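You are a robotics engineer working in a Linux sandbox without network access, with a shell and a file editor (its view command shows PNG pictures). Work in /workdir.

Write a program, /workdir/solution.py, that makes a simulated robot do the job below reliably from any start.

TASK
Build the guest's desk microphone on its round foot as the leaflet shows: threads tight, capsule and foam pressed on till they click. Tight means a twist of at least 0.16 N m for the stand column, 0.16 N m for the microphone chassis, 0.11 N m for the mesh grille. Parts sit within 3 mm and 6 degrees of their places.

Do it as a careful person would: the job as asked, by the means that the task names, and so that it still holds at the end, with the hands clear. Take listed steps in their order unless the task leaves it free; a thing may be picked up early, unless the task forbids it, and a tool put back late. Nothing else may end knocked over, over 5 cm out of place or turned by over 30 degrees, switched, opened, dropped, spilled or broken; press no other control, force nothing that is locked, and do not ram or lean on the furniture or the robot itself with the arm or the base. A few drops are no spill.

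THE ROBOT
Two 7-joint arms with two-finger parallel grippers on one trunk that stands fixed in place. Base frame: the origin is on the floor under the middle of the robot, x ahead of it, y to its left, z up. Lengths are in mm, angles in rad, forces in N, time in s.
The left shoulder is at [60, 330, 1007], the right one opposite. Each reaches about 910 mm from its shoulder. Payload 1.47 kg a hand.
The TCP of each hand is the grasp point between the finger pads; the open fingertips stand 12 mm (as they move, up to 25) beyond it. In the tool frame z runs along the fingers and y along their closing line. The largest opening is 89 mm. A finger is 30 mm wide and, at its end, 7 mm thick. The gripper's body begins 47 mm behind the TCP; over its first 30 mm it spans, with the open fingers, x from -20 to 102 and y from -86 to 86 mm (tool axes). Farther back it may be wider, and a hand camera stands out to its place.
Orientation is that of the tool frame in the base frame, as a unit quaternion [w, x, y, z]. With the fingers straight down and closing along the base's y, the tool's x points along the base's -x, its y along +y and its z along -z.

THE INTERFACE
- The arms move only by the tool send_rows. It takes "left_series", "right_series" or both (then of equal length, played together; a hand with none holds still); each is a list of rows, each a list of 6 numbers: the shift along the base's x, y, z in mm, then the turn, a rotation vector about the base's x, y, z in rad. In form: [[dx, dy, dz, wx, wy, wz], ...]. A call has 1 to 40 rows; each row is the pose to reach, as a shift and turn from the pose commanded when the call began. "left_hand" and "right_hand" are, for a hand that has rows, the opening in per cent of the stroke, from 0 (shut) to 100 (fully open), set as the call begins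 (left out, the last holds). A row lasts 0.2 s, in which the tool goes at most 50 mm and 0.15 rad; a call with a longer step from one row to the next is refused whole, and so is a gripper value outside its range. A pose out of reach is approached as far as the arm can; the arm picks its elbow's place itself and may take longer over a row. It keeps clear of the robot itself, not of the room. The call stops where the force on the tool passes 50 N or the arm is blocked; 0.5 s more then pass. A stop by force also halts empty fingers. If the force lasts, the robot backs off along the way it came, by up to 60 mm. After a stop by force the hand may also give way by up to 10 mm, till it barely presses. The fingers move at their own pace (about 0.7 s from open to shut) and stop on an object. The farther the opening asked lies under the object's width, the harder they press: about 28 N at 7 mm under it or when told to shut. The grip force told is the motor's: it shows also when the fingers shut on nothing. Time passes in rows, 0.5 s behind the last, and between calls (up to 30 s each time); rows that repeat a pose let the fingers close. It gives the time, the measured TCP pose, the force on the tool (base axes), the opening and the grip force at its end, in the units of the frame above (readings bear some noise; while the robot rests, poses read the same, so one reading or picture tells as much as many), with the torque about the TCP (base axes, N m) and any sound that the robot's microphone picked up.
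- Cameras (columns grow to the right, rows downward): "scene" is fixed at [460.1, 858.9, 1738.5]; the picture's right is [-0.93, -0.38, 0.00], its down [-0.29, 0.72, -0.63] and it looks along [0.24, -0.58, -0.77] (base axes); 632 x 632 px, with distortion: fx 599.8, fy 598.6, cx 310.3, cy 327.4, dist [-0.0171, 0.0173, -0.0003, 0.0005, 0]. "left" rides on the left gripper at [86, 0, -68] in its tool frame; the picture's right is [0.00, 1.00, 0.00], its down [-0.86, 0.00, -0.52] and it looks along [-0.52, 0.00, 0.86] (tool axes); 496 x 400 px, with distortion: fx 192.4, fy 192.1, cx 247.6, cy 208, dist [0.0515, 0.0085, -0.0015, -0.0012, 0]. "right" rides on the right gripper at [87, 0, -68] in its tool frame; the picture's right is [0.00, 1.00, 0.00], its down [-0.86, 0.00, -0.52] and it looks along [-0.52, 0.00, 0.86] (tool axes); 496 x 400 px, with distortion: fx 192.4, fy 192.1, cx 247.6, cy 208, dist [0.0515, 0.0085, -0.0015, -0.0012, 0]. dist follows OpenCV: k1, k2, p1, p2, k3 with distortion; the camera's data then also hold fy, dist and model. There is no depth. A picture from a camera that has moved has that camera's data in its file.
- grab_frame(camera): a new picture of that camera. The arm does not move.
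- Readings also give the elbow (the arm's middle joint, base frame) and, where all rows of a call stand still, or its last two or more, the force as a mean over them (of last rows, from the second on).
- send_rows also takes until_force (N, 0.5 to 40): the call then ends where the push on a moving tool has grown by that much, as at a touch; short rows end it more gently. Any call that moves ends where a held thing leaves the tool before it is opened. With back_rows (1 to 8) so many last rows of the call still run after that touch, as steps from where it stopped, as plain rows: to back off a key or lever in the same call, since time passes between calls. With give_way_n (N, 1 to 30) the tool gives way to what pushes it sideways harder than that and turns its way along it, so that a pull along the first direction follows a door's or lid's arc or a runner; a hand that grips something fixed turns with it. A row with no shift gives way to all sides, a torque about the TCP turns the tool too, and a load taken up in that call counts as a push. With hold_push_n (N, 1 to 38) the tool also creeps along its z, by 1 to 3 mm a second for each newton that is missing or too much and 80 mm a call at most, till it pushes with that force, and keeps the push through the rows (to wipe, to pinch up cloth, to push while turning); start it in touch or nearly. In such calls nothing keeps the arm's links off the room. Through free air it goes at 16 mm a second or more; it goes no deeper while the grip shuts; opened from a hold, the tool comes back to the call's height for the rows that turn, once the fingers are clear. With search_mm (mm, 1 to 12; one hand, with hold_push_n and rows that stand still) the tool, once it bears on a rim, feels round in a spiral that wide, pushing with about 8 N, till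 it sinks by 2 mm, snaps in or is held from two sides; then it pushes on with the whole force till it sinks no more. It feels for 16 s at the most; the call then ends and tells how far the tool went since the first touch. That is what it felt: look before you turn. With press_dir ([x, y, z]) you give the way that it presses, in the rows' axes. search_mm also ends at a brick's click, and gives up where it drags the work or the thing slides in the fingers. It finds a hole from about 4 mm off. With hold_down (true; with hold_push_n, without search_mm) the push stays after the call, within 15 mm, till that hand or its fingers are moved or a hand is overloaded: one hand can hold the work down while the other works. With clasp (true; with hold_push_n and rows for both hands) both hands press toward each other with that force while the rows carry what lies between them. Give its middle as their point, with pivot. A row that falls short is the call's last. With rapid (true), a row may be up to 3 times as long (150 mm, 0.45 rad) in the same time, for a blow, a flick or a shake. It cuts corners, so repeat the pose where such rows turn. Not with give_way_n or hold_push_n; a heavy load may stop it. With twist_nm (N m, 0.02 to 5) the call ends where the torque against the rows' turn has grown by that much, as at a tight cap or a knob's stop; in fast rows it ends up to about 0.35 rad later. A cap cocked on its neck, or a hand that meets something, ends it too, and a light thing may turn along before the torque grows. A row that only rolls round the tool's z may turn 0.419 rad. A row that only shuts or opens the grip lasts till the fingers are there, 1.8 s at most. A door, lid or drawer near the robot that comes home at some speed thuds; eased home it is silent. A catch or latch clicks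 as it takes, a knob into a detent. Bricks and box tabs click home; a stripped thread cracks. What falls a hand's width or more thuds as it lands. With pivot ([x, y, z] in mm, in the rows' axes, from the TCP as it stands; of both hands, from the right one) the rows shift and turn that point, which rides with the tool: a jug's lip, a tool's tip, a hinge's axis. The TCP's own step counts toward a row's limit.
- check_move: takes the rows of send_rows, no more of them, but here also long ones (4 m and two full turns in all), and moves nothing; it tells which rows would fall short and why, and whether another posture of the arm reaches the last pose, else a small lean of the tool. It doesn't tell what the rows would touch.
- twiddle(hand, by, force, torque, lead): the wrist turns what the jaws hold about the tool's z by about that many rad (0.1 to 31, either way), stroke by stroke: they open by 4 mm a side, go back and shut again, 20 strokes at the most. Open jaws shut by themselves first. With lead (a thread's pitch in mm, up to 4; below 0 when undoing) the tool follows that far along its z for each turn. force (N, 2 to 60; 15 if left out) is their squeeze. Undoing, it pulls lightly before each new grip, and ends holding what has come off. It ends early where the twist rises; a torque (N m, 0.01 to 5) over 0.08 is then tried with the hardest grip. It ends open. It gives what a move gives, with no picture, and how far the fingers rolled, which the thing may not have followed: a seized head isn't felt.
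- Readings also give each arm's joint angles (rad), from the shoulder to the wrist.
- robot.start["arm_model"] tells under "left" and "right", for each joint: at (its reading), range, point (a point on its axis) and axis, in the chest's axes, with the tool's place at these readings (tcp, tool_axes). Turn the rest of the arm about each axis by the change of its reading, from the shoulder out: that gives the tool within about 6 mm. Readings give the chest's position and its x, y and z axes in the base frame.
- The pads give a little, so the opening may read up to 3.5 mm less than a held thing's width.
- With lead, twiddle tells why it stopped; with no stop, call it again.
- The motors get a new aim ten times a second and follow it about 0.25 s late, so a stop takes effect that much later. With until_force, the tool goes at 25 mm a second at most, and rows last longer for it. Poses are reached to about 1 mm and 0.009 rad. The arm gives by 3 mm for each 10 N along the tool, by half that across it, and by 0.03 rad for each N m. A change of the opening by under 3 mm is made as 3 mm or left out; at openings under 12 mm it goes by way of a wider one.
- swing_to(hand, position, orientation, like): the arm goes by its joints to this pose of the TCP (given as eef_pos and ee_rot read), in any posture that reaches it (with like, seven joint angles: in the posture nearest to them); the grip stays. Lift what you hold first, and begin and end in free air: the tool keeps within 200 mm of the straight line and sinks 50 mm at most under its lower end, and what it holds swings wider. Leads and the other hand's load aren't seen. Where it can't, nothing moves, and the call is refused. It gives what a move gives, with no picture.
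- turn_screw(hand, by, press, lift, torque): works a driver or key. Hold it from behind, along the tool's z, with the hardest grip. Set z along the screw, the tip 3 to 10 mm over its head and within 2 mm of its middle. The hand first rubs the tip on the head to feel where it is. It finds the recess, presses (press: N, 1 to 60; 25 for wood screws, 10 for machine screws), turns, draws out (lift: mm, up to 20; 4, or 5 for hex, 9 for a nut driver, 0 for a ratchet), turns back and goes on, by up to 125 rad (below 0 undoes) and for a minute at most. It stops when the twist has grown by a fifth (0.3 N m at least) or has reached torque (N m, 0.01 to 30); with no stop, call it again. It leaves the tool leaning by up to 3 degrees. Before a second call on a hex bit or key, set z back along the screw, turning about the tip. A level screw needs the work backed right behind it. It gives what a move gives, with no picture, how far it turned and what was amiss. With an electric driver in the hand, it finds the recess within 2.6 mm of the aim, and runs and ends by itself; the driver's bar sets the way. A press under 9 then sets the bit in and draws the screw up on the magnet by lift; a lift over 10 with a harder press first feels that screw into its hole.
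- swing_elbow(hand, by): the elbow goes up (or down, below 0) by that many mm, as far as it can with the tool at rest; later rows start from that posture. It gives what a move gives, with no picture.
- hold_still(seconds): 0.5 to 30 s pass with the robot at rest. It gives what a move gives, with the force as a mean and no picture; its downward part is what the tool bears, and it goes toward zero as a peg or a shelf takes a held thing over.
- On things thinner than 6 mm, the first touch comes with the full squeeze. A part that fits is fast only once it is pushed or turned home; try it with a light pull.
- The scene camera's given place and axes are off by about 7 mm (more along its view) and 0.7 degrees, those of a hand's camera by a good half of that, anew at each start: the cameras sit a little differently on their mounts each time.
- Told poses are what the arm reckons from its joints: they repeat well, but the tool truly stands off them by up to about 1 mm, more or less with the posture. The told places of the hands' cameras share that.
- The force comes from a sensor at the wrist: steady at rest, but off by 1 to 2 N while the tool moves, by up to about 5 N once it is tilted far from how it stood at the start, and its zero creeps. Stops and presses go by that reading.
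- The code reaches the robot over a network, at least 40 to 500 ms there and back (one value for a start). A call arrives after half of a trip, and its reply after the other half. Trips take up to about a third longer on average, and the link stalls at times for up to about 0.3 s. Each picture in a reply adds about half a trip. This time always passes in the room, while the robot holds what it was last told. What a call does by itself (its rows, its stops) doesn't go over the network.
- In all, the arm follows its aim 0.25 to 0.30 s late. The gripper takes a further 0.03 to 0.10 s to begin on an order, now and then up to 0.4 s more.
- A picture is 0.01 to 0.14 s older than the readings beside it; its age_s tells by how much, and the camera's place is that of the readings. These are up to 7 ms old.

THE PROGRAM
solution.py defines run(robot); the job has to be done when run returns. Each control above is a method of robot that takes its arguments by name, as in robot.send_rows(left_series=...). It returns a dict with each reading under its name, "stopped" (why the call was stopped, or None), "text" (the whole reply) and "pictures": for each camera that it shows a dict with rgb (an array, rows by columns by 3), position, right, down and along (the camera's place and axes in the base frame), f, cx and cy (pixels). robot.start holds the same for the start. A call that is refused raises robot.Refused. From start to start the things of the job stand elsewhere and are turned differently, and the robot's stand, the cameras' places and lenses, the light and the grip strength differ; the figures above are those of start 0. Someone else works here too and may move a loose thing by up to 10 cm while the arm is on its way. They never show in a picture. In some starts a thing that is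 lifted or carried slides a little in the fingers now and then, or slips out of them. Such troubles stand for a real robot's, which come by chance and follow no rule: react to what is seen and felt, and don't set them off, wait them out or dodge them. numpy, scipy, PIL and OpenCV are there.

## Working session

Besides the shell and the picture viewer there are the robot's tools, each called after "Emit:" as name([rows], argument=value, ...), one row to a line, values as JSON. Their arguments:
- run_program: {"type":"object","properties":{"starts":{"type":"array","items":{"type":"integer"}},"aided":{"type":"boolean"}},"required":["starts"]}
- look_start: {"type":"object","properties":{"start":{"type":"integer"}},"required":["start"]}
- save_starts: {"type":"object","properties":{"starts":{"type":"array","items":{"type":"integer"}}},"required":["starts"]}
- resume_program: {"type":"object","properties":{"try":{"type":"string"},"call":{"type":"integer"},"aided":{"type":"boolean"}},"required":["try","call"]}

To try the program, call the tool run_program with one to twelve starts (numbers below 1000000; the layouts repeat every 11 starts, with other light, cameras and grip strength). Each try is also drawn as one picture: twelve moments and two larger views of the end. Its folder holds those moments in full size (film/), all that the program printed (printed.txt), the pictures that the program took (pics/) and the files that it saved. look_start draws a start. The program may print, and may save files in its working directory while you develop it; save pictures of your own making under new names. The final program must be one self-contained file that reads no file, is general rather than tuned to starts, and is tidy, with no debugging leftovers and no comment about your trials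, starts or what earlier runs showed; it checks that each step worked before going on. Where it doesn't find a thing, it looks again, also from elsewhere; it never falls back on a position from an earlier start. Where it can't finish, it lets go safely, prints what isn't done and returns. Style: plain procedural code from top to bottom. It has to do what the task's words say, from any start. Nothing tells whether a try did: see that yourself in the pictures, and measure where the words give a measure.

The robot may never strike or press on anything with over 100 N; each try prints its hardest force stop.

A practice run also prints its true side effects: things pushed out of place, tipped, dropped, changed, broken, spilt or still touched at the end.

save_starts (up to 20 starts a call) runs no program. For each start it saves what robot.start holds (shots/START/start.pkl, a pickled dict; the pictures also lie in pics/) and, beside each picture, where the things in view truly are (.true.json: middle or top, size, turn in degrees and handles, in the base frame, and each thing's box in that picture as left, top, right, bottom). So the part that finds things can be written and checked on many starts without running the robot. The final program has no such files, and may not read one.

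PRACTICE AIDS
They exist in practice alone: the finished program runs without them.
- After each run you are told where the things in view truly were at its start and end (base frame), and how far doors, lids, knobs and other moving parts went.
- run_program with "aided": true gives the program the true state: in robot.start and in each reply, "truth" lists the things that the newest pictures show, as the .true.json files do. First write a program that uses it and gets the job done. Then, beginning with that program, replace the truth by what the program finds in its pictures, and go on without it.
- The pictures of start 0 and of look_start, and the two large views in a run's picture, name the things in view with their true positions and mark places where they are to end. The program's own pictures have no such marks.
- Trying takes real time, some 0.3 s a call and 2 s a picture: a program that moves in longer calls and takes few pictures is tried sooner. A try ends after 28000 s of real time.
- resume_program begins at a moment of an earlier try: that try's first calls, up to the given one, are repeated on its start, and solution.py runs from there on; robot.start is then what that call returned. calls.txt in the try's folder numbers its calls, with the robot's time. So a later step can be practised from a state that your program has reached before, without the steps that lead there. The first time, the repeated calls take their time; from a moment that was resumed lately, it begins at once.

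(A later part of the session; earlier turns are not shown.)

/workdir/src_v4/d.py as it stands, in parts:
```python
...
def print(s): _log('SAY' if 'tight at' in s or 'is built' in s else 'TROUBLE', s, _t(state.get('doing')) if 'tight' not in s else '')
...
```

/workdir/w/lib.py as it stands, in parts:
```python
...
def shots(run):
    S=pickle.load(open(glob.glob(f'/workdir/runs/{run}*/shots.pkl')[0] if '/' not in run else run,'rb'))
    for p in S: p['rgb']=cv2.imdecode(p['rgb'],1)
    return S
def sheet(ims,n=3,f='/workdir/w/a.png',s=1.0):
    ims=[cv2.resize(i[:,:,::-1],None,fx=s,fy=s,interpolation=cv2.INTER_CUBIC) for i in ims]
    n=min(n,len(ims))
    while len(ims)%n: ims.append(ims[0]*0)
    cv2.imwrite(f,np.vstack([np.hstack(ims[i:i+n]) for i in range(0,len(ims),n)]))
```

```bash
cd /workdir; sed -n 1,400p src/s.py
```

```text
# Getting ready

FINDING_ORDER = 'ring cube mount screen column foam sleeve capsule board grille chassis'.split()
SEEN = .1


def unfold(hand):
    """Raises the hand and brings the arm into its working posture."""
    x, y, z, yaw, _ = pose(hand)
    move(hand, [min(x, 430), y, max(z, 1060), yaw, 0], 89)
    turn = np.roll(Rotation.from_matrix(tool_axes(0, .35)).as_quat(), 1)
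    state['reply'] = state['robot'].swing_to(hand=hand, position=[500., 370. * SIDE[hand], 1060.],
                                             orientation=turn.tolist(), like=[0, -.4, 0, 2., 0, 1.9, 0])


def overview(hand, attempt):
    """Pictures of the hand's half of the desk from above, from other spots at each attempt."""
    views = []
    for x, y, pitch in (500, 380, .55), (400, 250, .75), (590, 270, .5), (560, 80, .55):
        move(hand, [x - 25 * attempt, (y + 30 * attempt) * SIDE[hand], 1035, 0, pitch], 89)
        views.append(picture(hand))
    return views


def map_parts(hand, views):
    """Finds the hand's parts on and round its tray, and tells whether it found them all."""
    turn, origin = state['trays'][hand]
    names = [name for name in FINDING_ORDER if PART[name]['hand'] == hand and name not in state['built']]
    for name in names:
        best, state['loose'][name] = 0, None
        for spots, least in (level_grid(156, 106, 4), SEEN / 2), (level_grid(300, 220, 5), SEEN):
            score, place = find_part(views, name, spots @ turn.T + origin)
            if score > max(best, least):
                best, state['loose'][name] = 1.5 * score, place
            if score > 1.7 * SEEN:
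                break
    return all(state['loose'][name] for name in names)


def survey(hand):
    """Finds the hand's tray, its parts and the foot."""
    for attempt in range(3):
        views = overview(hand, attempt)
        tray = find_tray(views, hand)
        if not tray:
            continue
        floor = FILLING['tray'] @ tray[0].T + tray[1]
        white = np.median(np.vstack([sample(view['smooth'], project(view, floor[in_sight(view, floor)])) for view in views]), 0)
        state['white'][hand] = white / white.mean()
        state['mount'][hand][:3] += camera(views[0])[0] @ UP * (DESK - tray[1][2])
        state['trays'][hand] = (tray[0], np.r_[tray[1][:2], DESK])
        state['far'] = max(origin[0] for _, origin in state['trays'].values()) + 135
        state['foot'] = find_foot(views[2:], [660, 0], 180) or state['foot']
        if (map_parts(hand, views) or attempt == 2) and (state['foot'] or hand == 'left'):
            return views
    raise Trouble('the foot or the %s tray is not to be seen' % hand)


def work_spot():
    """The spot straight in front of the foot at which both hands reach over the whole microphone."""
    spot = state['foot'][1][:2].copy()
    while not all(reachable(hand, [*spot, z, outward(hand, spot), 0]) for hand, z in (('left', 950), ('right', 1035))):
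        spot[0] -= 2
    return spot


def draw_foot_near(hand):
    """Slides the bare foot into reach by its stud."""
    for _ in range(4):
        stud, yaw = state['foot'][1], outward(hand, state['foot'][1])
        if stud[0] - work_spot()[0] < 7:
            return
        pitch = least_pitch(hand, [*stud[:2], 840], yaw)
        hold = np.r_[stud + (36 + 12 * pitch) * UP - 12 * tool_axes(yaw, pitch)[:, 2], yaw, pitch]
        travel(hand, moved(hold, 45 * UP), 50)
        state['foot'] = find_foot([picture(hand)], stud, 110) or state['foot']
        shift = state['foot'][1] - stud
        if np.linalg.norm(shift) < 12:
            move(hand, [moved(hold, shift + 35 * UP), moved(hold, shift)], step=10, until_force=8)
            grip(hand, 0)
            start = tcp(hand)
            if width(hand) > 4:
                nudge(hand, [work_spot()[0] - state['foot'][1][0] - 4, 0, 0], 10)
            grip(hand, 50)
            state['foot'] = (state['foot'][0], state['foot'][1] + (tcp(hand) - start) * [1, 1, 0])
            state['drawn'] += start[0] - tcp(hand)[0]
            nudge(hand, 45 * UP)
    raise Trouble('the foot did not come into reach')


def calibrate(hand):
    """Measures how the camera sits on the hand by looking at the bare foot from all round."""
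    for least in .6, .55, .45:
        spot = state['foot'][1]
        above = np.r_[spot[:2], 960, outward(hand, spot), 0]
        travel(hand, above, 80)
        views = [picture(hand)]
        state['foot'] = find_foot(views, spot, 110) or state['foot']
        if np.linalg.norm(state['foot'][1] - spot) > 20:
            draw_foot_near(hand)
            continue
        for shift, turn in (-130, 0), (0, 2.1), (0, -4.2), (120, 0):
            if shift:
                nudge(hand, shift * UP, 40)
            else:
                roll(hand, turn)
            views.append(picture(hand))
        place = fit_mount(views, SHAPE['foot'], state['foot'], things('foot'))
        if agreement(views, SHAPE['foot'], place, things('foot'))[0] > least:
            state['foot'] = place
            return
    raise Trouble('the %s camera does not show the foot clearly' % hand)


# Picking up

# The mount is held by spreading the fingers inside it, and the foam must stay round.
LIGHTLY_HELD = 'mount', 'foam'


def held_place(hand):
    turn, origin = state['held']['place']
    return axes(hand) @ turn, tcp(hand) + axes(hand) @ origin


def edge_grip(hand, place):
    """The pose that takes the fallen board by its long edges, with the camera toward its upper end if the wrist allows."""
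    way = place[0][:, 2]
    ahead = outward(hand, place[1])
    yaw, pitch = ahead + wrap(np.arctan2(way[1], way[0]) - ahead), np.arcsin(way[2])
    if abs(yaw - ahead) > 2.5:
        yaw, pitch = ahead + wrap(yaw + np.pi - ahead), -pitch
    return np.r_[place[1] + 35 * way - 17 * tool_axes(yaw, pitch)[:, 2], yaw, pitch]


def plan_grip(hand, name):
    """The gripping pose that has most room and least tilt."""
    part, place, plans = PART[name], state['loose'][name], []
    if lies(place):
        return edge_grip(hand, place)
    yaws = np.arange(-3.2, 3.3, .2)
    if name in PERIOD:
        yaws = heading(place) + np.pi / 2 * (name == 'chassis') + PERIOD[name] * np.arange(-4, 5)
    for yaw in yaws:
        for pitch in 0, .15, -.15, .3, -.3, .45:
            lean = tool_axes(yaw, pitch)[:, 2] + UP
            hold = np.r_[place[1] + place[0][:, 2] * (part['grip'] + 10 * abs(pitch)) - 12 * lean, yaw, pitch]
            top = moved(hold, 55 * UP)
            if reachable(hand, top):
                room = min(25, clearance([hold] + between(hold, top, 14, 1), hand_spheres(max(part['clear'], part['held'])), name))
                awkward = name in PERIOD and abs(yaw - outward(hand, state['foot'][1])) > 2.45
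                plans.append((room - 3 * abs(yaw - pose(hand)[3]) - 60 * abs(pitch) - 8 * awkward, hold))
    if not plans:
        raise Trouble('it stands out of reach')
    return max(plans, key=lambda plan: plan[0])[1]


def aside(hand, above, opening):
    """A pose near this one that shows the same spot from another side: turned if there is room, else shifted."""
    turns = [above + [0, 0, 10, turn, 0] for turn in (1.3, -1.3)]
    shifts = [moved(above, 25 * UP + tool_axes(above[3]) @ [x, y, 0]) for x in (0, -30) for y in (40, -40)]
    return max(turns + shifts, key=lambda goal: min(22, clearance(between(above, goal, 15, .15), hand_spheres(opening)))
               + 100 * reachable(hand, goal) + 5 * (goal[3] != above[3]) - .5 * abs(goal[3] - pose(hand)[3]))


def approach(hand, name):
    """Looks at the part from two sides, until it is where it was thought to be; gives the gripping pose."""
    part = PART[name]
    rise = (part['height'] + 38 - part['grip']) * UP
    for _ in range(4):
        expected, hold = state['loose'][name], plan_grip(hand, name)
        views = []
        for goal in aside(hand, moved(hold, rise), part['clear']), moved(hold, rise):
            travel(hand, goal, part['clear'])
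            views.append(picture(hand))
            score, place = find_part(views, name, level_grid(120, 120, 3) + expected[1])
            if score < SEEN:
                raise Trouble('it is no longer where it was seen')
            state['loose'][name] = place
            if np.linalg.norm(place[1] - expected[1]) > 12 or lies(place) != lies(expected):
                break
        else:
            if lies(place):
                return edge_grip(hand, place)
            if name == 'board' or fit_score(views[1:], name, place, things(name)) > .6 * score:
                spin = wrap(heading(place) - heading(expected), PERIOD[name]) if name in PERIOD else 0
                return hold + np.r_[place[1] - expected[1] + (place[0] - expected[0])[:, 2] * part['grip'], spin, 0]
    raise Trouble('it does not stay in one place')


def settle(hand, spot, offset=(0, 0, 0), near=.9):
    """Brings a point of the tool over the spot, against the arm's stickiness."""
    for gain in 1, .5, .5:
        error = (spot - tcp(hand) - axes(hand) @ offset) * [1, 1, 0]
        if np.linalg.norm(error) < near:
            break
        nudge(hand, error * gain * (1 - .3 / np.linalg.norm(error)))


def closed_on(hand, size):
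    return max(size - 4.5, 1) < width(hand) < size + 5.5


def still_held(doubted):
    """Whether the part is still in the fingers. Of a lightly held one only a picture tells."""
    name, hand = state['held']['name'], state['held']['hand']
    if name not in LIGHTLY_HELD:
        return closed_on(hand, state['held']['size'])
    slides = np.outer(np.arange(-5, 20), axes(hand)[:, 2])
    return not doubted or coverage([picture(hand)], name, held_place(hand), (), slides).max() > .4


def take_hold(hand, name, place):
    """Shuts the fingers on the standing part at this place."""
    size = PART[name]['held']
    grip(hand, size if name in LIGHTLY_HELD else 0)
    if not closed_on(hand, size):
        raise Trouble('the fingers did not close on it')
    spin = wrap(heading(place) - pose(hand)[3]) if name in PERIOD else 0
    if name != 'mount':
        spin -= wrap(spin, np.pi / 2)
    turn, origin = tool_axes(0, pose(hand)[4]).T @ turned(spin * UP), (place[1] - tcp(hand)) @ axes(hand) * [1, 0, 1]
    state['held'] = dict(name=name, hand=hand, size=size, source=pose(hand), place=(turn, origin), bias=None)
    state['loose'][name] = None
    if name != 'screen':
        turn, seen = see_held(hand, picture(hand), (turn, origin))
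        state['held'].update(place=(turn, np.r_[seen[:2], origin[2]]), bias=(seen - origin) * UP)


def see_held(hand, view, expected):
    """The place of the held part in the tool's axes, as the picture shows it."""
    name, place, others = state['held']['name'], (axes(hand) @ expected[0], tcp(hand) + axes(hand) @ expected[1]), things()
    across = name not in ('board', 'foam')
    slides = level_grid(4 * across, 14, .5)[:, [0, 2, 1]]
    shifts, spins = slides @ axes(hand).T, (0, -.05, .05, -.1, .1) if name in ('cube', 'mount', 'chassis') else [0]
    places = [shifted(place, turn=spin * UP) for spin in spins]
    scores = np.array([agreement([view], SHAPE[name], p, others, shifts) + .3 * coverage([view], name, p, others, shifts)
                       - np.abs(slides) @ [.02, 0, .004] - .2 * abs(spin) for p, spin in zip(places, spins)])
    which, where = np.unravel_index(scores.argmax(), scores.shape)
    freedom = np.abs(expected[0].T) @ [.3 * across, .2 * (name == 'mount'), 3]
    turn, origin = refine([view], SHAPE[name], (places[which][0], place[1] + shifts[where]),
                          [*freedom, 0, 0, .03 * any(spins)], others, (2, 1.5, 1.5))
    if np.linalg.norm(origin - place[1]) > 12 or fit_score([view], name, (turn, origin), others) < SEEN / 2:
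        raise Trouble('it does not sit well in the fingers')
    return axes(hand).T @ turn, (origin - tcp(hand)) @ axes(hand)


def look_at_held(hand, view):
    """Follows a part that has slid or turned in the fingers, against how it looked when it was gripped."""
    (turn, origin), bias = state['held']['place'], state['held']['bias']
    if bias is not None:
        turn, seen = see_held(hand, view, (turn, origin + bias))
        state['held']['place'] = turn, seen - bias


def descend(hand, hold):
    if move(hand, hold, step=5, until_force=6) and tcp(hand)[2] > hold[2] + 3:
        raise Trouble('the fingers met something on the way down')
    settle(hand, hold[:3])


def pick_up_fallen_board(hand, hold):
    """Takes the board by its edges and swings the hand level, so that the contacts point down; tells whether it did.

    A board that lies the wrong way round for the wrist is only turned round and laid down again."""
    move(hand, moved(hold, 25 * UP), 43)
    move(hand, hold, step=1.5, until_force=3)
    grip(hand, 0)
    (turn, origin), state['loose']['board'] = state['loose']['board'], None
    place = np.round(axes(hand).T @ turn), ((origin - tcp(hand)) @ axes(hand) * [1, 0, 1]).clip(None, [50, 0, 23])
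    state['held'] = dict(name='board', hand=hand, size=31, source=pose(hand), place=place, bias=None)
    move(hand, moved(hold, 30 * UP), step=10)
    if place[0][0, 2] < 0:
        ahead = outward(hand, hold)
        move(hand, np.r_[tcp(hand), hold[3] - 2.5 * np.sign(hold[3] - ahead), 0])
        nudge(hand, -45 * UP, 2, until_force=3)
        state['loose']['board'] = held_place(hand)
        let_go(hand, 'board')
        nudge(hand, 30 * UP)
        return False
    before = np.r_[seat('board')[1][:2] - [30, 0], 1000, wrap(heading(seat('board')) + np.pi / 2, np.pi), 0]
    travel(hand, before)
    move(hand, before + [0, 0, 0, 0, np.pi / 2])
    return True


def pick_up(hand, name):
    for _ in range(3):
        hold = approach(hand, name)
        if not lies(state['loose'][name]):
            move(hand, np.r_[hold[:2], tcp(hand)[2] - 8, hold[3:]])
            descend(hand, hold)
            take_hold(hand, name, state['loose'][name])
            move(hand, moved(pose(hand), 48 * UP), step=10)
            if name in LIGHTLY_HELD:
                look_at_held(hand, picture(hand))
            return
        if pick_up_fallen_board(hand, hold):
            return
    raise Trouble('it cannot be turned the right way round')


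# Fitting

# For each thread: the twist that counts as tight, the twist that it is turned to, and the push on it meanwhile.
# The push holds the foot still, and squeezes the ring so that the column stays tight under the later parts.
THREAD = dict(column=(.16, .25, 8), chassis=(.16, .33, 3), grille=(.11, .24, 3))
THREAD_TURN = 6 * np.pi
CLICKING = 'capsule', 'foam'
# Tightening the chassis carries it, and the mount under it, this far beyond whole turns.
LEAD = dict(mount=.055, chassis=.35)


def look_at_work(views, *occluders):
    """Finds the foot anew, with what is fixed on it."""
    rigid = [name for name in state['built'] if name in ('ring', 'column', 'chassis', 'capsule', 'grille')]
    solids = SHAPE['foot'] + [dict(solid, at=solid['at'] + (PART[name]['seat'] - DESK) * UP)
                              for name in rigid for solid in SHAPE[name] if 'radii' in solid]
    others, covers = things('foot', *rigid) + list(occluders), things('foot') + list(occluders)
    for shifts in level_grid(5, 5, 1), level_grid(110, 110, 2.5):
        shift = shifts[agreement(views, solids, state['foot'], others, shifts).argmax()]
        places = [shifted((state['foot'][0], state['foot'][1] + shift), turn=spin * UP) for spin in np.r_[0, -.8:.81:.05]]
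        place = places[np.argmax([fit_score(views, 'socket', p, covers) + .2 * (p is places[0]) for p in places])]
        place = refine(views, solids, place, [2, 2, 0, 0, 0, .01], others)
        if agreement(views, solids, place, others)[0] > .3:
            state['foot'] = place
            return
    raise Trouble('the foot is not to be seen')


def placing_pose(hand, level):
    """The pose that holds the part over its seat, rightly turned, with its underside at this level."""
    name, (turn, origin), yaw = state['held']['name'], state['held']['place'], pose(hand)[3]
    target, pitch = seat(name), np.arctan2(turn[0, 2], -turn[2, 2])
    ahead = outward(hand, target[1])
    if name in PERIOD:
        wanted = heading(target) + LEAD.get(name, 0)
        yaw += wrap(wanted - heading(held_place(hand)), PERIOD[name])
        yaw -= PERIOD[name] * np.sign(yaw - ahead) * (abs(yaw - ahead) > 2.6)
    else:
        yaw = ahead + np.clip(yaw - ahead, -1, 1 if abs(pitch) > .05 else 2.4)
    return np.r_[np.r_[target[1][:2], level] - tool_axes(yaw, pitch) @ origin, yaw, pitch]


def carrying_level(name):
    """The level at which a part's underside passes over the work."""
    return max(PART[name]['mouth'], 884 * (name == 'chassis')) + 16


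def bring_over(hand, name):
    """Carries the part over its seat and lines it up by what the camera shows of both."""
    level = carrying_level(name)
    travel(hand, placing_pose(hand, level))
    for _ in range(3):
        view = picture(hand)
        look_at_held(hand, view)
        look_at_work([view], (SHAPE[name], held_place(hand)))
        goal = placing_pose(hand, level)
        near = np.linalg.norm(goal[:2] - tcp(hand)[:2]) < 4
        move(hand, goal, step=20)
        if near:
            break


def lower(hand, name):
    """Lowers the part until it rests, feeling round for the way in where it meets a rim; tells whether it went in."""
    part, spot = PART[name], seat(name)[1]
    probes = [(0, 0, 0)] * 2 + [(r * np.cos(a), r * np.sin(a), 0) for r, count in ((1.1, 6), (2.3, 10))
                                for a in pose(hand)[3] + np.arange(count) * 2 * np.pi / count]
    move(hand, placing_pose(hand, part['mouth'] + 4), step=5, until_force=4)
    for probe in probes:
        settle(hand, spot + probe, state['held']['place'][1], .5)
        for level, step in (part['touch'] + 6, 4), (part['touch'] - 5 * (name != 'board'), 1.5):
            depth = held_place(hand)[1][2] - level
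            if depth > 0 and nudge(hand, -depth * UP, step, until_force=4):
                break
        if held_place(hand)[1][2] > part['entered'] and name != 'screen' and not any(probe):
            look_at_held(hand, picture(hand))
        if held_place(hand)[1][2] <= part['entered']:
            return True
        nudge(hand, 5 * UP)
    return False


def let_go(hand, name):
    state['held'] = None
    grip(hand, PART[name]['clear'])


def regrip(hand, name, back):
    """Takes a new, upright grip on a part that sits on its thread, with the wrist turned back.

    Gives the twist and the push that the free hand read meanwhile."""
    state['held'] = None
    grip(hand, PART[name]['held'] + 14)
    if abs(pose(hand)[4]) > .03:
        move(hand, np.r_[seat(name)[1][:2], PART[name]['touch'] + PART[name]['grip'], pose(hand)[3], 0])
    roll(hand, back)
```

```bash
cd /workdir; sed -n 401,740p src/s.py; cat src/d.py; cat w/mkr.py w/x8.py w/dv.py w/lib.py w/sm.sh
```

```text
    settle(hand, seat(name)[1])
    twist = np.mean([send(hand, [np.zeros(6)])[hand + '_torque'][2] for _ in range(1 if back else 4)])
    free = twist, push(hand)
    grip(hand, 0)
    if abs(width(hand) - PART[name]['held']) > 4:
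        raise Trouble('the fingers lost it on the thread')
    return free


def wrist_room(hand, name, needed):
    """Makes room for the wrist to turn on, and gives it. The chassis can be gripped anew only after half a turn."""
    ahead = outward(hand, seat(name)[1])
    if pose(hand)[3] - needed < ahead - 2.6:
        regrip(hand, name, np.pi if name == 'chassis' else ahead + 2.4 - pose(hand)[3])
    return pose(hand)[3] - ahead + 2.6


def run_down(hand, name, step):
    """Turns the part down its thread in long strokes, till shortly before it tightens."""
    if abs(pose(hand)[4]) > .03:
        regrip(hand, name, 0)
    left, lead = THREAD_TURN - .25, (PART[name]['touch'] - PART[name]['seat']) / THREAD_TURN
    while left > .05:
        stroke = min(left, wrist_room(hand, name, min(left, 1)))
        if roll(hand, -stroke, lead * stroke, step, twist_nm=.2):
            break
        left -= stroke


def tighten(hand, name):
    """Turns the part on in small steps, until the wrist feels a twist well over the one that counts as tight."""
    tight, wanted, bearing = THREAD[name]
    wrist_room(hand, name, 1.6 if name == 'column' else 1)
    free_twist, free_push = regrip(hand, name, 0)
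    for _ in range(5):
        if abs(push(hand) - free_push - bearing) > 1.5:
            nudge(hand, (push(hand) - free_push - bearing) / 2.5 * UP)
    felt = [0.] * 12
    for _ in range(120):
        wrist_room(hand, name, .1)
        roll(hand, -.08 if max(felt[-2:]) < .05 else -.025)
        felt.append(state['reply'][hand + '_torque'][2] - free_twist)
        if np.mean(felt[-3:]) > wanted or np.mean(felt[-12:]) > tight + .04:
            print('The %s is tight at %.2f N m.' % (name, np.mean(felt[-3:])))
            return
    raise Trouble('the thread does not tighten')


def press(hand):
    """Presses straight down, a little harder each time, until it clicks."""
    free = push(hand)
    for _ in range(15):
        if not state['clicked'] and push(hand) - free < 32:
            nudge(hand, -2 * UP, 1)
    nudge(hand, max(0, push(hand) - free) / 1.5 * UP)


def over_work(name):
    """The height of the TCP at which the empty fingers clear the work, with this part on it."""
    return max(PART[n]['seat'] + PART[n]['height'] for n in state['built'] + [name]) + 36


def press_home(hand, name):
    """Presses with the fingertips on a part that has not clicked yet, or has come out of its click."""
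    top = seat(name)[1] + PART[name]['height'] * UP
    yaw = outward(hand, top)
    pitch = least_pitch(hand, top + 38 * UP, yaw)
    for _ in range(2):
        if not state['clicked']:
            travel(hand, np.r_[top + 14 * UP - tool_axes(yaw, pitch) @ [-12 * (pitch > 0), 0, 24], yaw, pitch], 12)
            nudge(hand, -28 * UP, 2, until_force=3)
            press(hand)
            nudge(hand, 16 * UP)
    if not state['clicked']:
        raise Trouble('the %s did not click' % name)


def look_at_seat(hand, name):
    """Where the part is seen on the work, or None. The board is looked at from the side of its face."""
    if name == 'board':
        ahead = outward(hand, seat(name)[1])
        move(hand, [*seat(name)[1][:2], tcp(hand)[2] + 5, ahead + wrap(heading(seat(name)) + np.pi / 2 - ahead, np.pi), 0])
    views, others = [picture(hand)], things(name)
    look_at_work(views, (SHAPE[name], seat(name)))
    spins = np.arange(-.75, .76, .05) if name in ('cube', 'mount') else np.arange(-1.55, 1.56, .1) if name == 'chassis' else [0]
    place = best_place(views, name, [shifted(seat(name), turn=spin * UP) for spin in spins], np.outer(np.arange(-1, 40), UP), others)
    place = refine(views, SHAPE[name], place, [.5, .5, 2, 0, 0, .05 * any(spins)], others)
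    return place if fit_score(views, name, place, others) > SEEN else None


def sits(name, place):
    spin = wrap(heading(place) - heading(seat(name)) - LEAD.get(name, 0)) if name in ('cube', 'mount') else 0
    return place[1][2] < PART[name]['seat'] + 3 and abs(spin) < .065


def take_again(hand, name, place):
    """Grips a part that lies on the work."""
    ahead = outward(hand, place[1])
    yaw = ahead + wrap(heading(place) + np.pi / 2 * (name == 'chassis') - ahead, PERIOD.get(name, .01))
    hold = np.r_[place[1] + PART[name]['grip'] * UP, yaw, 0]
    move(hand, np.r_[hold[:2], tcp(hand)[2], hold[3:]], PART[name]['clear'])
    descend(hand, hold)
    take_hold(hand, name, place)


def fit_part(hand, name, place):
    """Fits a part from where it stands, or from the place on the work where it lies already, and checks it."""
    state['clicked'] = bool(place) and state['clicked']
    if not place:
        pick_up(hand, name)
        bring_over(hand, name)
    elif name in THREAD or not sits(name, place):
        take_again(hand, name, place)
    on_thread = place and name in THREAD and place[1][2] < PART[name]['entered']
    if state['held'] and not on_thread and not lower(hand, name):
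        raise Trouble('it does not go into its place')
    if name in THREAD:
        state['held'] = None
        run_down(hand, name, .1 if place else .39)
        tighten(hand, name)
    elif name == 'capsule' and state['held']:
        press(hand)
    let_go(hand, name)
    nudge(hand, max(0, over_work(name) - tcp(hand)[2]) * UP)
    if name in CLICKING:
        press_home(hand, name)
    place = look_at_seat(hand, name)
    if not place or not sits(name, place):
        raise Trouble('it is not seen in its seat')
    if name == 'chassis':
        state['spin']['chassis'] = state['spin']['board'] = wrap(heading(place) - heading(state['foot']), np.pi)


# The pop screen

def push_foot_back():
    """Slides the microphone back to where the foot stood, with two fingertips on its rim."""
    turn, spot = state['foot']
    hand = 'right' if spot[1] > -10 else 'left'
    behind = np.r_[spot + [-112, 0, 27.5], -np.pi * SIDE[hand], -.35]
    travel(hand, moved(behind, [-30, 0, 40]), 60)
    move(hand, behind, step=10)
    nudge(hand, [state['drawn'] + 22, 0, 0], 5, until_force=30)
    state.update(foot=(turn, spot + [tcp(hand)[0] - behind[0] - 22, 0, 0]), drawn=0)
    nudge(hand, [-40, 0, 10])
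    withdraw(hand)


def look_at_socket(hand, yaw):
    travel(hand, np.r_[seat('screen')[1] + turned(yaw * UP) @ [-125, 0, 80], yaw, .7], 60)
    return picture(hand)


def pinch_pose(place, pitch):
    """The pose that pinches the top of the screen's disc, so that it hangs straight."""
    yaw = wrap(heading(place) + np.pi / 2, np.pi)
    pitch -= place[0][:, 2] @ tool_axes(yaw)[:, 0]
    return np.r_[place[1] + 190 * place[0][:, 2] - 31 * tool_axes(yaw, pitch)[:, 2], yaw, pitch]


def pick_up_screen(hand, pitch):
    for _ in range(3):
        expected, views = state['loose']['screen'], []
        for x, y, z, yaw, tilt in (-100, 110, 230, -.6, .65), (-100, 15, 255, 0, .55):
            travel(hand, np.r_[expected[1] + [x, y, z], yaw, tilt], 60)
            views.append(picture(hand))
        score, place = find_part(views, 'screen', level_grid(120, 120, 3) + expected[1])
        if score < SEEN:
            raise Trouble('it is no longer where it was seen')
        state['loose']['screen'] = place
        if np.linalg.norm(place[1] - expected[1]) < 15:
            break
    hold = moved(pinch_pose(place, pitch), 133 * (UP - place[0][:, 2]))
    move(hand, moved(hold, -50 * tool_axes(*hold[3:])[:, 2]), 40)
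    descend(hand, hold)
    take_hold(hand, 'screen', place)
    nudge(hand, 55 * UP, 5)


def look_at_plug(hand, other):
    """The holding hand cannot see the plug, so the other one looks at it and at the socket from two sides."""
    place = state['loose']['screen'] = held_place(hand)
    views = [look_at_socket(other, yaw) for yaw in sorted((.7, 1.5), key=lambda a: abs(a - pose(other)[3]))]
    state['loose']['screen'] = None
    look_at_work(views, (SHAPE['screen'], place))
    disc = place[1] + 200 * place[0][:, 2]
    shifts = np.vstack([level_grid(20, 20, 1) + z * UP for z in range(-9, 10)])
    plug = place[1] + shifts[agreement(views, SHAPE['screen'][:2], place, things(), shifts).argmax()]
    swing = turned(np.cross(place[0][:, 2], disc - plug) / 200)
    turn, origin = refine(views, SHAPE['screen'], (swing @ place[0], plug), [2, 2, 2, .01, .01, .02], things())
    state['held']['place'] = axes(hand).T @ turn, (origin - tcp(hand)) @ axes(hand)


def plug_in(hand, other):
    """Carries the screen round the near side of the microphone and sets its plug into the socket."""
    goal, turn = placing_pose(hand, PART['screen']['mouth'] + 17), state['foot'][0]
    move(hand, [moved(goal, turn @ shift) for shift in ((-115, -88, 0), (-20, -88, 0), (12, -60, 0), (2, 0, 0))], step=15)
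    for attempt in range(6):
        look_at_plug(hand, other)
        near = np.linalg.norm((held_place(hand)[1] - seat('screen')[1])[:2]) < 4
        move(hand, placing_pose(hand, PART['screen']['mouth'] + 10), step=5)
        if near or attempt > 1:
            if lower(hand, 'screen'):
                return
            nudge(hand, 8 * UP)
    raise Trouble('its plug does not go into the socket')


def look_at_screen(hand, other):
    """Backs off from the disc, and sees with both cameras how it leans in its socket."""
    nudge(hand, -60 * axes(hand)[:, 2])
    nudge(hand, tool_axes(pose(hand)[3]) @ [-60, 0, 30])
    views, lean = [picture(hand), picture(other)], np.zeros(3)
    for axis in 1, 0, 1:
        leans = np.tile(lean, (31, 1))
        leans[:, axis] = np.linspace(-.06, .06, 31)
        lean = max(leans, key=lambda turn: agreement(views, SHAPE['screen'][1:], shifted(seat('screen'), turn=turn), things())[0])
    place, heights = shifted(seat('screen'), turn=lean), np.outer(np.arange(-3, 25), UP)
    scores = agreement(views, SHAPE['screen'][1:], place, things(), heights)
    if scores.max() < .2 or heights[scores.argmax(), 2] > 4:
        raise Trouble('it is not seen in its socket')
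    return place


def fit_screen(hand, other):
    """Fits the screen on the microphone at its own place, and sets it upright in the play of its socket."""
    if state['drawn'] > 15:
        push_foot_back()
    look_at_work([look_at_socket(other, 1.5)])
    pitch = least_pitch(hand, seat('screen')[1] + [-12, 0, 255], 0, (.45, .55, .65, .75))
    pick_up_screen(hand, pitch)
    plug_in(hand, other)
    upright = pinch_pose(seat('screen'), pitch)
    for attempt in range(6):
        state['held'] = None
        send(hand, np.zeros((6, 6)), 12.5)
        let_go(hand, 'screen')
        place = look_at_screen(hand, other)
        if np.linalg.norm(place[0][:2, 2]) < .019 or attempt == 5:
            return
        hold = pinch_pose(place, pitch)
        move(hand, moved(hold, -55 * axes(hand)[:, 2]), 19)
        descend(hand, hold)
        grip(hand, 0)
        move(hand, [moved(upright, 3 * UP), moved(upright, -UP)], step=2)


# The whole job

def free_hand(hand):
    """Sets down what the hand still holds where it was taken, and lifts the empty fingers clear."""
    if state['held'] and state['held']['hand'] == hand:
        name, source = state['held']['name'], state['held']['source']
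        nudge(hand, max(0, carrying_level(name) - held_place(hand)[1][2]) * UP, 5, until_force=12)
        travel(hand, moved(source, 48 * UP))
        move(hand, moved(source, -5 * UP), step=4, until_force=4)
        let_go(hand, name)
    elif state['reply'][hand + '_grasp_force'] > 1:
        grip(hand, width(hand) + 12)
    nudge(hand, np.clip(1030 - tcp(hand)[2], 1, 60) * UP)


def find_again(hand, name):
    """Looks for a part anew after a trouble. Gives its place if it lies on the work, else None."""
    spot = seat(name)[1]
    for attempt in range(3):
        if name != 'screen' and (attempt or np.linalg.norm((tcp(hand) - spot)[:2]) < 60):
            travel(hand, [*spot[:2], min(over_work(name) + 25, 1035), outward(hand, spot) + attempt - 1, 0], PART[name]['clear'])
            place = look_at_seat(hand, name)
            if place:
                return place
        withdraw(hand)
        unfold(hand)
        map_parts(hand, overview(hand, attempt))
        if state['loose'][name]:
            return None
    raise Trouble('the %s is not to be seen standing anywhere' % name)


def fit(name):
    """Fits one part, beginning anew after each trouble."""
    hand = PART[name]['hand']
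    for attempt in range(6):
        place = find_again(hand, name) if attempt or not state['loose'][name] else None
        try:
            if name == 'screen':
                fit_screen(hand, 'right')
            else:
                fit_part(hand, name, place)
            state['built'].append(name)
            return
        except Trouble as trouble:
            print('The %s: %s.' % (name, trouble))
            free_hand(hand)
    raise Trouble('the %s could not be fitted' % name)


def build():
    for hand in SIDE:
        unfold(hand)
    views = {'left': survey('left')}
    withdraw('left')
    views['right'] = survey('right')
    draw_foot_near('right')
    calibrate('right')
    withdraw('right')
    calibrate('left')
    for hand in SIDE:
        map_parts(hand, views[hand])
    working = 'left'
    for name, part in PART.items():
        if part['hand'] != working:
            withdraw(working)
            working = part['hand']
        fit(name)
    withdraw(working)
    press_home('right', 'foam')


def run(robot):
    state.update(robot=robot, reply=robot.start, foot=None, drawn=0., trays={}, far=2000., loose={}, held=None, built=[],
                 spin={}, clicked=False, mount={hand: np.zeros(6) for hand in SIDE}, white={hand: np.ones(3) for hand in SIDE})
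    try:
        build()
        print('The microphone is built.')
    except (Trouble, robot.Refused) as trouble:
        print('Stopped: %s. Not fitted: %s.' % (trouble, ', '.join(name for name in PART if name not in state['built']) or 'nothing'))
    for hand in SIDE:
        try:
            free_hand(hand)
            withdraw(hand)
        except (Trouble, robot.Refused) as trouble:
            print('The %s hand could not be taken back: %s.' % (hand, trouble))


# ---- debug wrapper (not part of the final program)
import pickle, time, copy, traceback, sys
np.set_printoptions(precision=1, suppress=True, linewidth=250)
SH, TR, LOG, SNAP, NC, LAST = [], {}, [], {}, [0], [0]
HELP = False
def _log(*a): LOG.append('%4d %5.0f ' % (NC[0], state['reply']['time_s']) + ' '.join(str(round(x, 2)) if isinstance(x, float) else str(x) for x in a))
def _truth(r):
    for t in r.get('truth') or []:
        n = t['name'].split()[-1]; TR['foam' if n == 'windscreen' else n] = t
def _st(): return copy.deepcopy({k: v for k, v in state.items() if k not in ('robot', 'reply')})
def _t(n):
    if n not in TR or 'foot' not in TR: return ''
    t, f = TR[n], TR['foot']
    return '<%s %d %d z%d y%d t%d>' % (n, t['centre'][0] - f['centre'][0] * (n != 'foot'), t['centre'][1] - f['centre'][1] * (n != 'foot'), t['foot_top_z'][0], t['yaw'], t['tilt'])
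def _err(n, pl):
    if pl is None or n not in TR: return np.full(4, np.nan)
    t = TR[n]; c = pl[1] + pl[0][:, 2] * (PART[n]['height'] / 2 if n in PART else 22)
    return np.r_[c - t['centre'], np.degrees(wrap(heading(pl) - np.radians(t['yaw']), PERIOD.get(n, 2 * np.pi))) if n in PERIOD or n == 'foot' else 0]
class Proxy:
    def __init__(self, robot): self.r, self.start, self.Refused = robot, robot.start, robot.Refused; _truth(robot.start)
    def __getattr__(self, k):
        def call(**kw):
            r = getattr(self.r, k)(**kw); NC[0] += 1; _truth(r)
            if k != 'grab_frame':
                h = kw.get('hand') or ('left' if 'left_series' in kw else 'right')
                ex = [l[:40] if 'changed by as much' in l else l[:200] for l in r['text'].split('\n') if not l.startswith(('time_s', 'left_', 'right_', 'chest', 'left joints', 'right joints'))]
                names = [f.name for f in traceback.extract_stack()[:-1] if f.name not in ('w', 'send', 'run', 'build', '<module>', '_run_code', '_run_module_as_main')][-3:]
                n = state['held']['name'] if state['held'] else state.get('doing')
                _log('   .', '/'.join(names), h[0], len(kw.get(h + '_series', [])), np.array(r[h + '_eef_pos']), 'F', np.array(r[h + '_ft_force']), r[h + '_torque'][2], 'w', r[h + '_grip_width'], 'q', np.array(r[h + '_joint angles'][4:]), _t(n), _t('mount') + _t('column') if n == 'chassis' and 'tighten' in names and len(kw[h + '_series']) == 1 else '', ex or '')
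            return r
        return call
def _wrap(name, after=None, before=None):
    f = globals()[name]
    def w(*a, **k):
        if before: before(*a)
        r = f(*a, **k)
        o = after(r, *a) if after else None
        return r if o is None else o
    globals()[name] = w
def _pic(v, h):
    p = {k: x for k, x in v.items() if k not in ('smooth', 'slope', 'fingers')}; p['rgb'] = cv2.imencode('.png', p['rgb'])[1]
    names = [f.name for f in traceback.extract_stack()[:-1] if f.name not in ('w', '_pic')]
    SH.append(dict(p, tag=names[-1], call=NC[0], truth=dict(TR), state=_st())); v['n'] = len(SH) - 1; LAST[0] = v
def _fp(r, views, n, spots):
    e = _err(n, r[1]); bad = not np.linalg.norm(e[:3]) < (12 if len(views) > 2 else 3) or abs(e[3]) > 6 or r[0] < SEEN
    _log('find', n, [v['n'] for v in views], float(r[0]), e, 'BAD' if bad and n in TR else '')
    if bad and HELP and n in TR and TR[n]['tilt'] < 5: return 1., standing(*TR[n]['centre'][:2], np.radians(TR[n]['yaw']), TR[n]['foot_top_z'][0])
def _begin(n):
    state['doing'] = n; SNAP[NC[0]] = _st(); _log('=====', n)
_wrap('picture', _pic); _wrap('find_part', _fp)
_wrap('find_foot', lambda r, v, *a: _log('foot', [x['n'] for x in v], _err('foot', r)))
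_wrap('calibrate', lambda r, h: _log('cal', h, state['mount'][h][:3], _err('foot', state['foot']), _t('foot')))
_wrap('look_at_work', lambda r, v, *a: _log('work', [x['n'] for x in v], state['foot'][1], _err('foot', state['foot'])))
_wrap('take_hold', lambda r, h, n, p: _log('hold', n, width(h), pose(h)[3:], state['held']['place'][1], _err(n, held_place(h))))
_wrap('look_at_held', lambda r, h, v: _log('held', v['n'], state['held']['place'][1], _err(state['held']['name'], held_place(h))))
_wrap('look_at_plug', lambda r, h, o: _log('plug', state['held']['place'][1], held_place(h)[1] - seat('screen')[1], held_place(h)[0][:2, 2] * 57.3, _err('screen', held_place(h))))
_wrap('lower', lambda r, h, n: _log('lowered', held_place(h)[1] - seat(n)[1], _t(n), state['clicked']))
_wrap('look_at_seat', lambda r, h, n: _log('seated', len(SH) - 1, r and np.array([r[1][2] - PART[n]['seat'], 57.3 * wrap(heading(r) - heading(seat(n))), 100 * fit_score(LAST, n, r, things(n))]), _t(n), state['clicked']))
_wrap('look_at_screen', lambda r, h, o: _log('lean', len(SH) - 1, r[0][:2, 2] * 114, _t('screen')))
_wrap('tighten', lambda r, h, n: _log('tight', n, _t(n), _t('foot'), _t('column'), _t('mount')))
_wrap('fit', None, _begin)
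_print = print
def print(s): _log('SAY' if 'tight at' in s or 'is built' in s else 'TROUBLE', s, _t(state.get('doing')) if 'tight' not in s else '')
_run = run
def run(robot):
    try: _run(Proxy(robot))
    except Exception: LOG.append(traceback.format_exc()); _print('crash')
    finally:
        _log('end', *[_t(n) for n in ['foot', *PART]], 'cpu', round(time.process_time()))
        pickle.dump(SH, open('shots.pkl', 'wb')); pickle.dump(SNAP, open('snap.pkl', 'wb')); open('log.txt', 'w').write('\n'.join(LOG) + '\n')
import sys,pickle,base64,re
run,part=sys.argv[1:3]
log=open(f'/workdir/runs/{run}/log.txt').read()
call=int(re.search(r'^ *(\d+) +\d+ ===== '+part,log,re.M)[1])
st=pickle.load(open(f'/workdir/runs/{run}/snap.pkl','rb'))[call]
src=''.join(open(f'/workdir/src/{f}.py').read() for f in 'mvfsd')
src+='\nimport base64\nST=pickle.loads(base64.b64decode(%r))\nFROM=%r\n'%(base64.b64encode(pickle.dumps(st)),part)
import os
src+='LOST=%r\n'%bool(os.environ.get('LOST'))
src+='''
def rest():
    working = PART[FROM]['hand']
    for name, part in list(PART.items())[list(PART).index(FROM):]:
        if part['hand'] != working:
            withdraw(working); working = part['hand']
        fit(name)
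    withdraw(working)
def build():
    state.update(ST)
    if LOST: state['loose'][FROM] = None
    rest()
'''
if len(sys.argv)>3: src+=open(sys.argv[3]).read()
open('/workdir/solution.py','w').write(src); print('call',call)
def rest():
    h = 'right'
    nudge(h, 60 * UP)
    fit('board'); _log('NOTE', _t('board'))
from lib import *
import sys, time, copy
np.set_printoptions(precision=2,suppress=True,linewidth=200)
for f in ('m','v','f','s'): exec(open(f'/workdir/src/{f}.py').read())
OLD=['015_start24']+[f'016_start{i}' for i in (22,23,25,26,27,28,29,30,31,32)]
def runs(*pre): return [os.path.basename(d) for p in pre for d in sorted(glob.glob(f'/workdir/runs/{p}*')) if os.path.exists(d+'/shots.pkl')]
def reset(): state.update(mount={h:np.zeros(6) for h in SIDE},white={h:np.ones(3) for h in SIDE},trays={},foot=None,loose={},built=[],held=None,far=2000.,spin={})
reset()
def use(p): state.update(copy.deepcopy(p['state'])); return prepare(p)
def tplace(p,n):
    t=p['truth'][n]; return standing(*t['centre'][:2],np.radians(t['yaw']),t['foot_top_z'][0])
def err(p,n,pl):
    if pl is None or n not in p['truth']: return np.full(4,np.nan)
    t=p['truth'][n]; c=pl[1]+pl[0][:,2]*(PART[n]['height']/2 if n in PART else 22)
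    return np.r_[c-t['centre'],np.degrees(wrap(heading(pl)-np.radians(t['yaw']),PERIOD.get(n,2*np.pi))) if n in PERIOD or n=='foot' else 0]
def draw(p,items,half=60,s=3,c=None):
    P=[project(p,edges(p,SHAPE[n] if isinstance(n,str) else n,pl)[0]@pl[0].T+pl[1]) for n,pl in items if pl]
    if c is None: c=((P[0].min(0)+P[0].max(0))/2) if len(P[0]) else np.array([248,200])
    M=np.array([[s,0,-(c[0]-half)*s],[0,s,-(c[1]-half)*s]],float)
    im=cv2.warpAffine(p['rgb'],M,(int(2*half*s),int(2*half*s)),flags=cv2.INTER_CUBIC)
    for q in np.vstack(P):
        u,v=np.round(M@[*q,1]).astype(int)
        if 0<=u<im.shape[1] and 0<=v<im.shape[0]: im[v:v+2,u:u+2]=(255,0,255)
    return im
import numpy as np, cv2, pickle, json, glob, os
from scipy.spatial.transform import Rotation as Rot
def K(p): return np.array([[p['f'],0,p['cx']],[0,p.get('fy',p['f']),p['cy']],[0,0,1.]])
def Rc(p): return np.array([p['right'],p['down'],p['along']],float)
def proj(p,X):
    X=np.atleast_2d(np.asarray(X,float)); c=(X-np.asarray(p['position']))@Rc(p).T
    x=c[:,0]/c[:,2]; y=c[:,1]/c[:,2]; k1,k2,p1,p2,k3=p['dist']; r=x*x+y*y
    s=1+k1*r+k2*r*r+k3*r**3
    u=x*s+2*p1*x*y+p2*(r+2*x*x); v=y*s+p1*(r+2*y*y)+2*p2*x*y
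    return np.c_[u*p['f']+p['cx'],v*p['fy']+p['cy']]
def ray(p,uv):
    uv=np.asarray(uv,float).reshape(-1,1,2)
    n=cv2.undistortPointsIter(uv,K(p),np.asarray(p['dist'],float),None,None,(3,50,1e-9)).reshape(-1,2)
    d=np.c_[n,np.ones(len(n))]@Rc(p); return d/np.linalg.norm(d,axis=1,keepdims=True)
def onz(p,uv,z):
    d=ray(p,uv); o=np.asarray(p['position'],float); return o+d*((z-o[2])/d[:,2])[:,None]
def tri(obs):
    A=np.zeros((3,3));b=np.zeros(3)
    for p,uv in obs:
        d=ray(p,uv)[0]; M=np.eye(3)-np.outer(d,d); A+=M; b+=M@np.asarray(p['position'])
    return np.linalg.solve(A,b)
def start(i): return pickle.load(open(f'/workdir/shots/{i}/start.pkl','rb'))
def loadpic(f):
    p=json.load(open(f[:-4]+'.json')); p['rgb']=cv2.imread(f)[:,:,::-1].copy()
    for k in ('position','right','down','along','dist'): p[k]=np.array(p[k],float)
    return p
def shots(run):
    S=pickle.load(open(glob.glob(f'/workdir/runs/{run}*/shots.pkl')[0] if '/' not in run else run,'rb'))
    for p in S: p['rgb']=cv2.imdecode(p['rgb'],1)
    return S
def sheet(ims,n=3,f='/workdir/w/a.png',s=1.0):
    ims=[cv2.resize(i[:,:,::-1],None,fx=s,fy=s,interpolation=cv2.INTER_CUBIC) for i in ims]
    n=min(n,len(ims))
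    while len(ims)%n: ims.append(ims[0]*0)
    cv2.imwrite(f,np.vstack([np.hstack(ims[i:i+n]) for i in range(0,len(ims),n)]))
for d in /workdir/runs/$1*; do echo "--- $(basename $d)"; grep -E "BAD|TROUBLE|Traceback|Error|NOTE" $d/log.txt | cut -c1-150 | awk '{k=$3 $4 ($3=="find"?"":$5 $7 $8); if (c[k]++<2) print}'; grep -E "^ *[0-9]+ +[0-9]+ end" $d/log.txt | sed 's/ t0>/>/g; s/ 0 0 / /g; s/[<>]//g; s/\(ring\|sleeve\|capsule\|grille\|foam\)\([^y]*\) y-\?[0-9]*/\1\2/g'; done
```

```bash
cd /workdir; grep -v "   \." runs/028_start52/log.txt | cut -c1-170 | head -60; cd w; cat > t25.py <<'E'
from dv import *
S=shots('028_start52')
print([(i,p['tag'],np.round(p['tcp'][2])) for i,p in enumerate(S)])
sheet([S[i]['rgb'] for i in (4,5,6,7,10,15)])
E
python3 t25.py
```

```text
   1   475 ===== board
  12   488 find foam [0, 1, 2, 3] 0.71 [ 0.7 -2.9  0.1  0. ] 
  12   488 find sleeve [0, 1, 2, 3] 0.36 [-0.2 -1.5  0.2  0. ] 
  12   488 find capsule [0, 1, 2, 3] 0.39 [ 1.  -1.6  0.1  0. ] 
  12   488 find board [0, 1, 2, 3] 0.49 [-0.4 -2.3  1.1 -1.3] 
  12   488 find grille [0, 1, 2, 3] 0.38 [ 0.1 -2.   0.1  0. ] 
  14   504 find board [4] 0.54 [-0.9 -2.4 -1.1  1.1] 
  16   511 find board [4, 5] 0.57 [-1.  -2.7  0.   0.5] 
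  26   540 find board [6] 0.49 [ 0.  -2.6 -0.2 -0.5] 
  28   545 find board [6, 7] 0.12 [ 13.4  -6.8  20.1 -66. ] BAD
  30   555 find board [8] 0.22 [ -1.1 -12.8  20.   56.2] BAD
  32   560 find board [9] 0.53 [ 1.7 -1.  -4.1 -4.1] BAD
  34   565 find board [10] 0.28 [ -6.7 -29.6  20.  -87.8] BAD
  34   565 TROUBLE The board: it does not stay in one place. <board -55 -368 z754 y52 t97>
  46   584 find foam [11, 12, 13, 14] 0.7 [ 0.7 -2.8  0.1  0. ] 
  46   584 find sleeve [11, 12, 13, 14] 0.35 [-0.9 -0.2  0.   0. ] 
  46   584 find capsule [11, 12, 13, 14] 0.35 [ 0.8 -1.4  0.1  0. ] 
  46   584 find board [11, 12, 13, 14] 0.47 [-0.3 -2.7  1.2 -0.4] 
  46   584 find grille [11, 12, 13, 14] 0.39 [-0.1 -2.1  0.1  0. ] 
  48   600 find board [15] 0.2 [ 25.8   8.1  20.  -88.2] BAD
  50   609 find board [16] 0.36 [  1.6 -24.4  19.9 -74.7] BAD
  52   615 find board [17] 0.15 [-17.2  -6.1  16.   44.2] BAD
  54   621 find board [18] 0.5 [19.8  1.8 20.  89.4] BAD
  54   621 TROUBLE The board: it does not stay in one place. <board -55 -368 z754 y52 t97>
  66   638 find foam [19, 20, 21, 22] 0.7 [ 0.7 -2.8  0.1  0. ] 
  66   638 find sleeve [19, 20, 21, 22] 0.36 [-0.5 -0.2  0.   0. ] 
  66   638 find capsule [19, 20, 21, 22] 0.33 [ 1.  -1.5  0.1  0. ] 
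  66   638 find board [19, 20, 21, 22] 0.46 [-0.1 -2.7  1.8 -0.6] 
  66   638 find grille [19, 20, 21, 22] 0.38 [ 0.2 -2.   0.1  0. ] 
  68   654 find board [23] 0.2 [ 25.7   8.2  19.9 -88.1] BAD
  70   662 find board [24] 0.34 [  0.9 -25.7  19.9 -83.5] BAD
  72   668 find board [25] 0.08 [ 0.2 -6.8  6.   1.4] BAD
  72   668 TROUBLE The board: it is no longer where it was seen. <board -55 -368 z754 y52 t97>
  84   687 find foam [26, 27, 28, 29] 0.7 [ 0.7 -2.7  0.1  0. ] 
  84   687 find sleeve [26, 27, 28, 29] 0.37 [-0.7 -0.2  0.   0. ] 
  84   687 find capsule [26, 27, 28, 29] 0.36 [ 0.4 -1.4  0.   0. ] 
  84   687 find board [26, 27, 28, 29] 0.47 [-0.4 -2.6  1.1 -0.6] 
  84   687 find grille [26, 27, 28, 29] 0.39 [-0.1 -1.7  0.1  0. ] 
  86   702 find board [30] 0.17 [24.8  6.7 20.  79.3] BAD
  88   711 find board [31] 0.39 [ -1.4 -25.7  20.  -56. ] BAD
  90   716 find board [32] 0.34 [-0.8  1.2 -5.2 -0.1] BAD
  92   720 find board [33] 0.21 [ -8.7 -35.6  19.9  82.6] BAD
  92   720 TROUBLE The board: it does not stay in one place. <board -55 -368 z754 y52 t97>
 104   740 find foam [34, 35, 36, 37] 0.7 [ 0.6 -2.7  0.1  0. ] 
 104   740 find sleeve [34, 35, 36, 37] 0.37 [-0.8 -0.2  0.   0. ] 
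 104   740 find capsule [34, 35, 36, 37] 0.33 [ 1.3 -1.1 -0.   0. ] 
 104   740 find board [34, 35, 36, 37] 0.47 [-0.4 -2.6  1.8 -0.3] 
 104   740 find grille [34, 35, 36, 37] 0.38 [-0.1 -2.   0.1  0. ] 
 106   756 find board [38] 0.18 [24.6  7.7 20.  81.1] BAD
 108   765 find board [39] 0.37 [ -1.2 -25.6  20.  -55.1] BAD
 110   770 find board [40] 0.34 [-0.4  0.9 -4.7 -0.1] BAD
 112   774 find board [41] 0.55 [-0.5 -3.8  0.9 -0.5] BAD
 114   782 find board [41, 42] 0.36 [-0.  -3.1  0.1 -0.4] BAD
 119   800 TROUBLE The board: it slipped out of the fingers. <board -55 -368 z754 y52 t97>
 131   813 find foam [43, 44, 45, 46] 0.69 [ 0.9 -2.8  0.1  0. ] 
 131   813 find sleeve [43, 44, 45, 46] 0.38 [-0.  -1.3  0.2  0. ] 
 131   813 find capsule [43, 44, 45, 46] 0.34 [ 1.  -1.3  0.   0. ] 
 131   813 find board [43, 44, 45, 46] 0.46 [ 0.2 -2.4  1.3 -0.5] 
 131   813 find grille [43, 44, 45, 46] 0.39 [ 0.1 -1.9  0.1  0. ] 
 133   829 find board [47] 0.2 [ 26.    8.3  19.9 -87.5] BAD
[(0, 'overview', np.float64(1035.0)), (1, 'overview', np.float64(1035.0)), (2, 'overview', np.float64(1036.0)), (3, 'overview', np.float64(1034.0)), (4, 'approach', np.float64(816.0)), (5, 'approach', np.float64(805.0)), (6, 'approach', np.float64(820.0)), (7, 'approach', np.float64(808.0)), (8, 'approach', np.float64(857.0)), (9, 'approach', np.float64(856.0)), (10, 'approach', np.float64(811.0)), (11, 'overview', np.float64(1035.0)), (12, 'overview', np.float64(1035.0)), (13, 'overview', np.float64(1035.0)), (14, 'overview', np.float64(1035.0)), (15, 'approach', np.float64(816.0)), (16, 'approach', np.float64(857.0)), (17, 'approach', np.float64(855.0)), (18, 'approach', np.float64(852.0)), (19, 'overview', np.float64(1036.0)), (20, 'overview', np.float64(1034.0)), (21, 'overview', np.float64(1036.0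)), (22, 'overview', np.float64(1034.0)), (23, 'approach', np.float64(816.0)), (24, 'approach', np.float64(856.0)), (25, 'approach', np.float64(856.0)), (26, 'overview', np.float64(1036.0)), (27, 'overview', np.float64(1035.0)), (28, 'overview', np.float64(1035.0)), (29, 'overview', np.float64(1035.0)), (30, 'approach', np.float64(816.0)), (31, 'approach', np.float64(856.0)), (32, 'approach', np.float64(856.0)), (33, 'approach', np.float64(809.0)), (34, 'overview', np.float64(1035.0)), (35, 'overview', np.float64(1035.0)), (36, 'overview', np.float64(1035.0)), (37, 'overview', np.float64(1036.0)), (38, 'approach', np.float64(816.0)), (39, 'approach', np.float64(855.0)), (40, 'approach', np.float64(856.0)), (41, 'approach', np.float64(810.0)), (42, 'approach', np.float64(800.0)), (43, 'overview', np.float64(1035.0)), (44, 'overview', np.float64(1035.0)), (45, 'overview', np.float64(1035.0)), (46, 'overview', np.float64(1035.0)), (47, 'approach', np.float64(817.0)), (48, 'approach', np.float64(855.0)), (49, 'approach', np.float64(856.0))]
```

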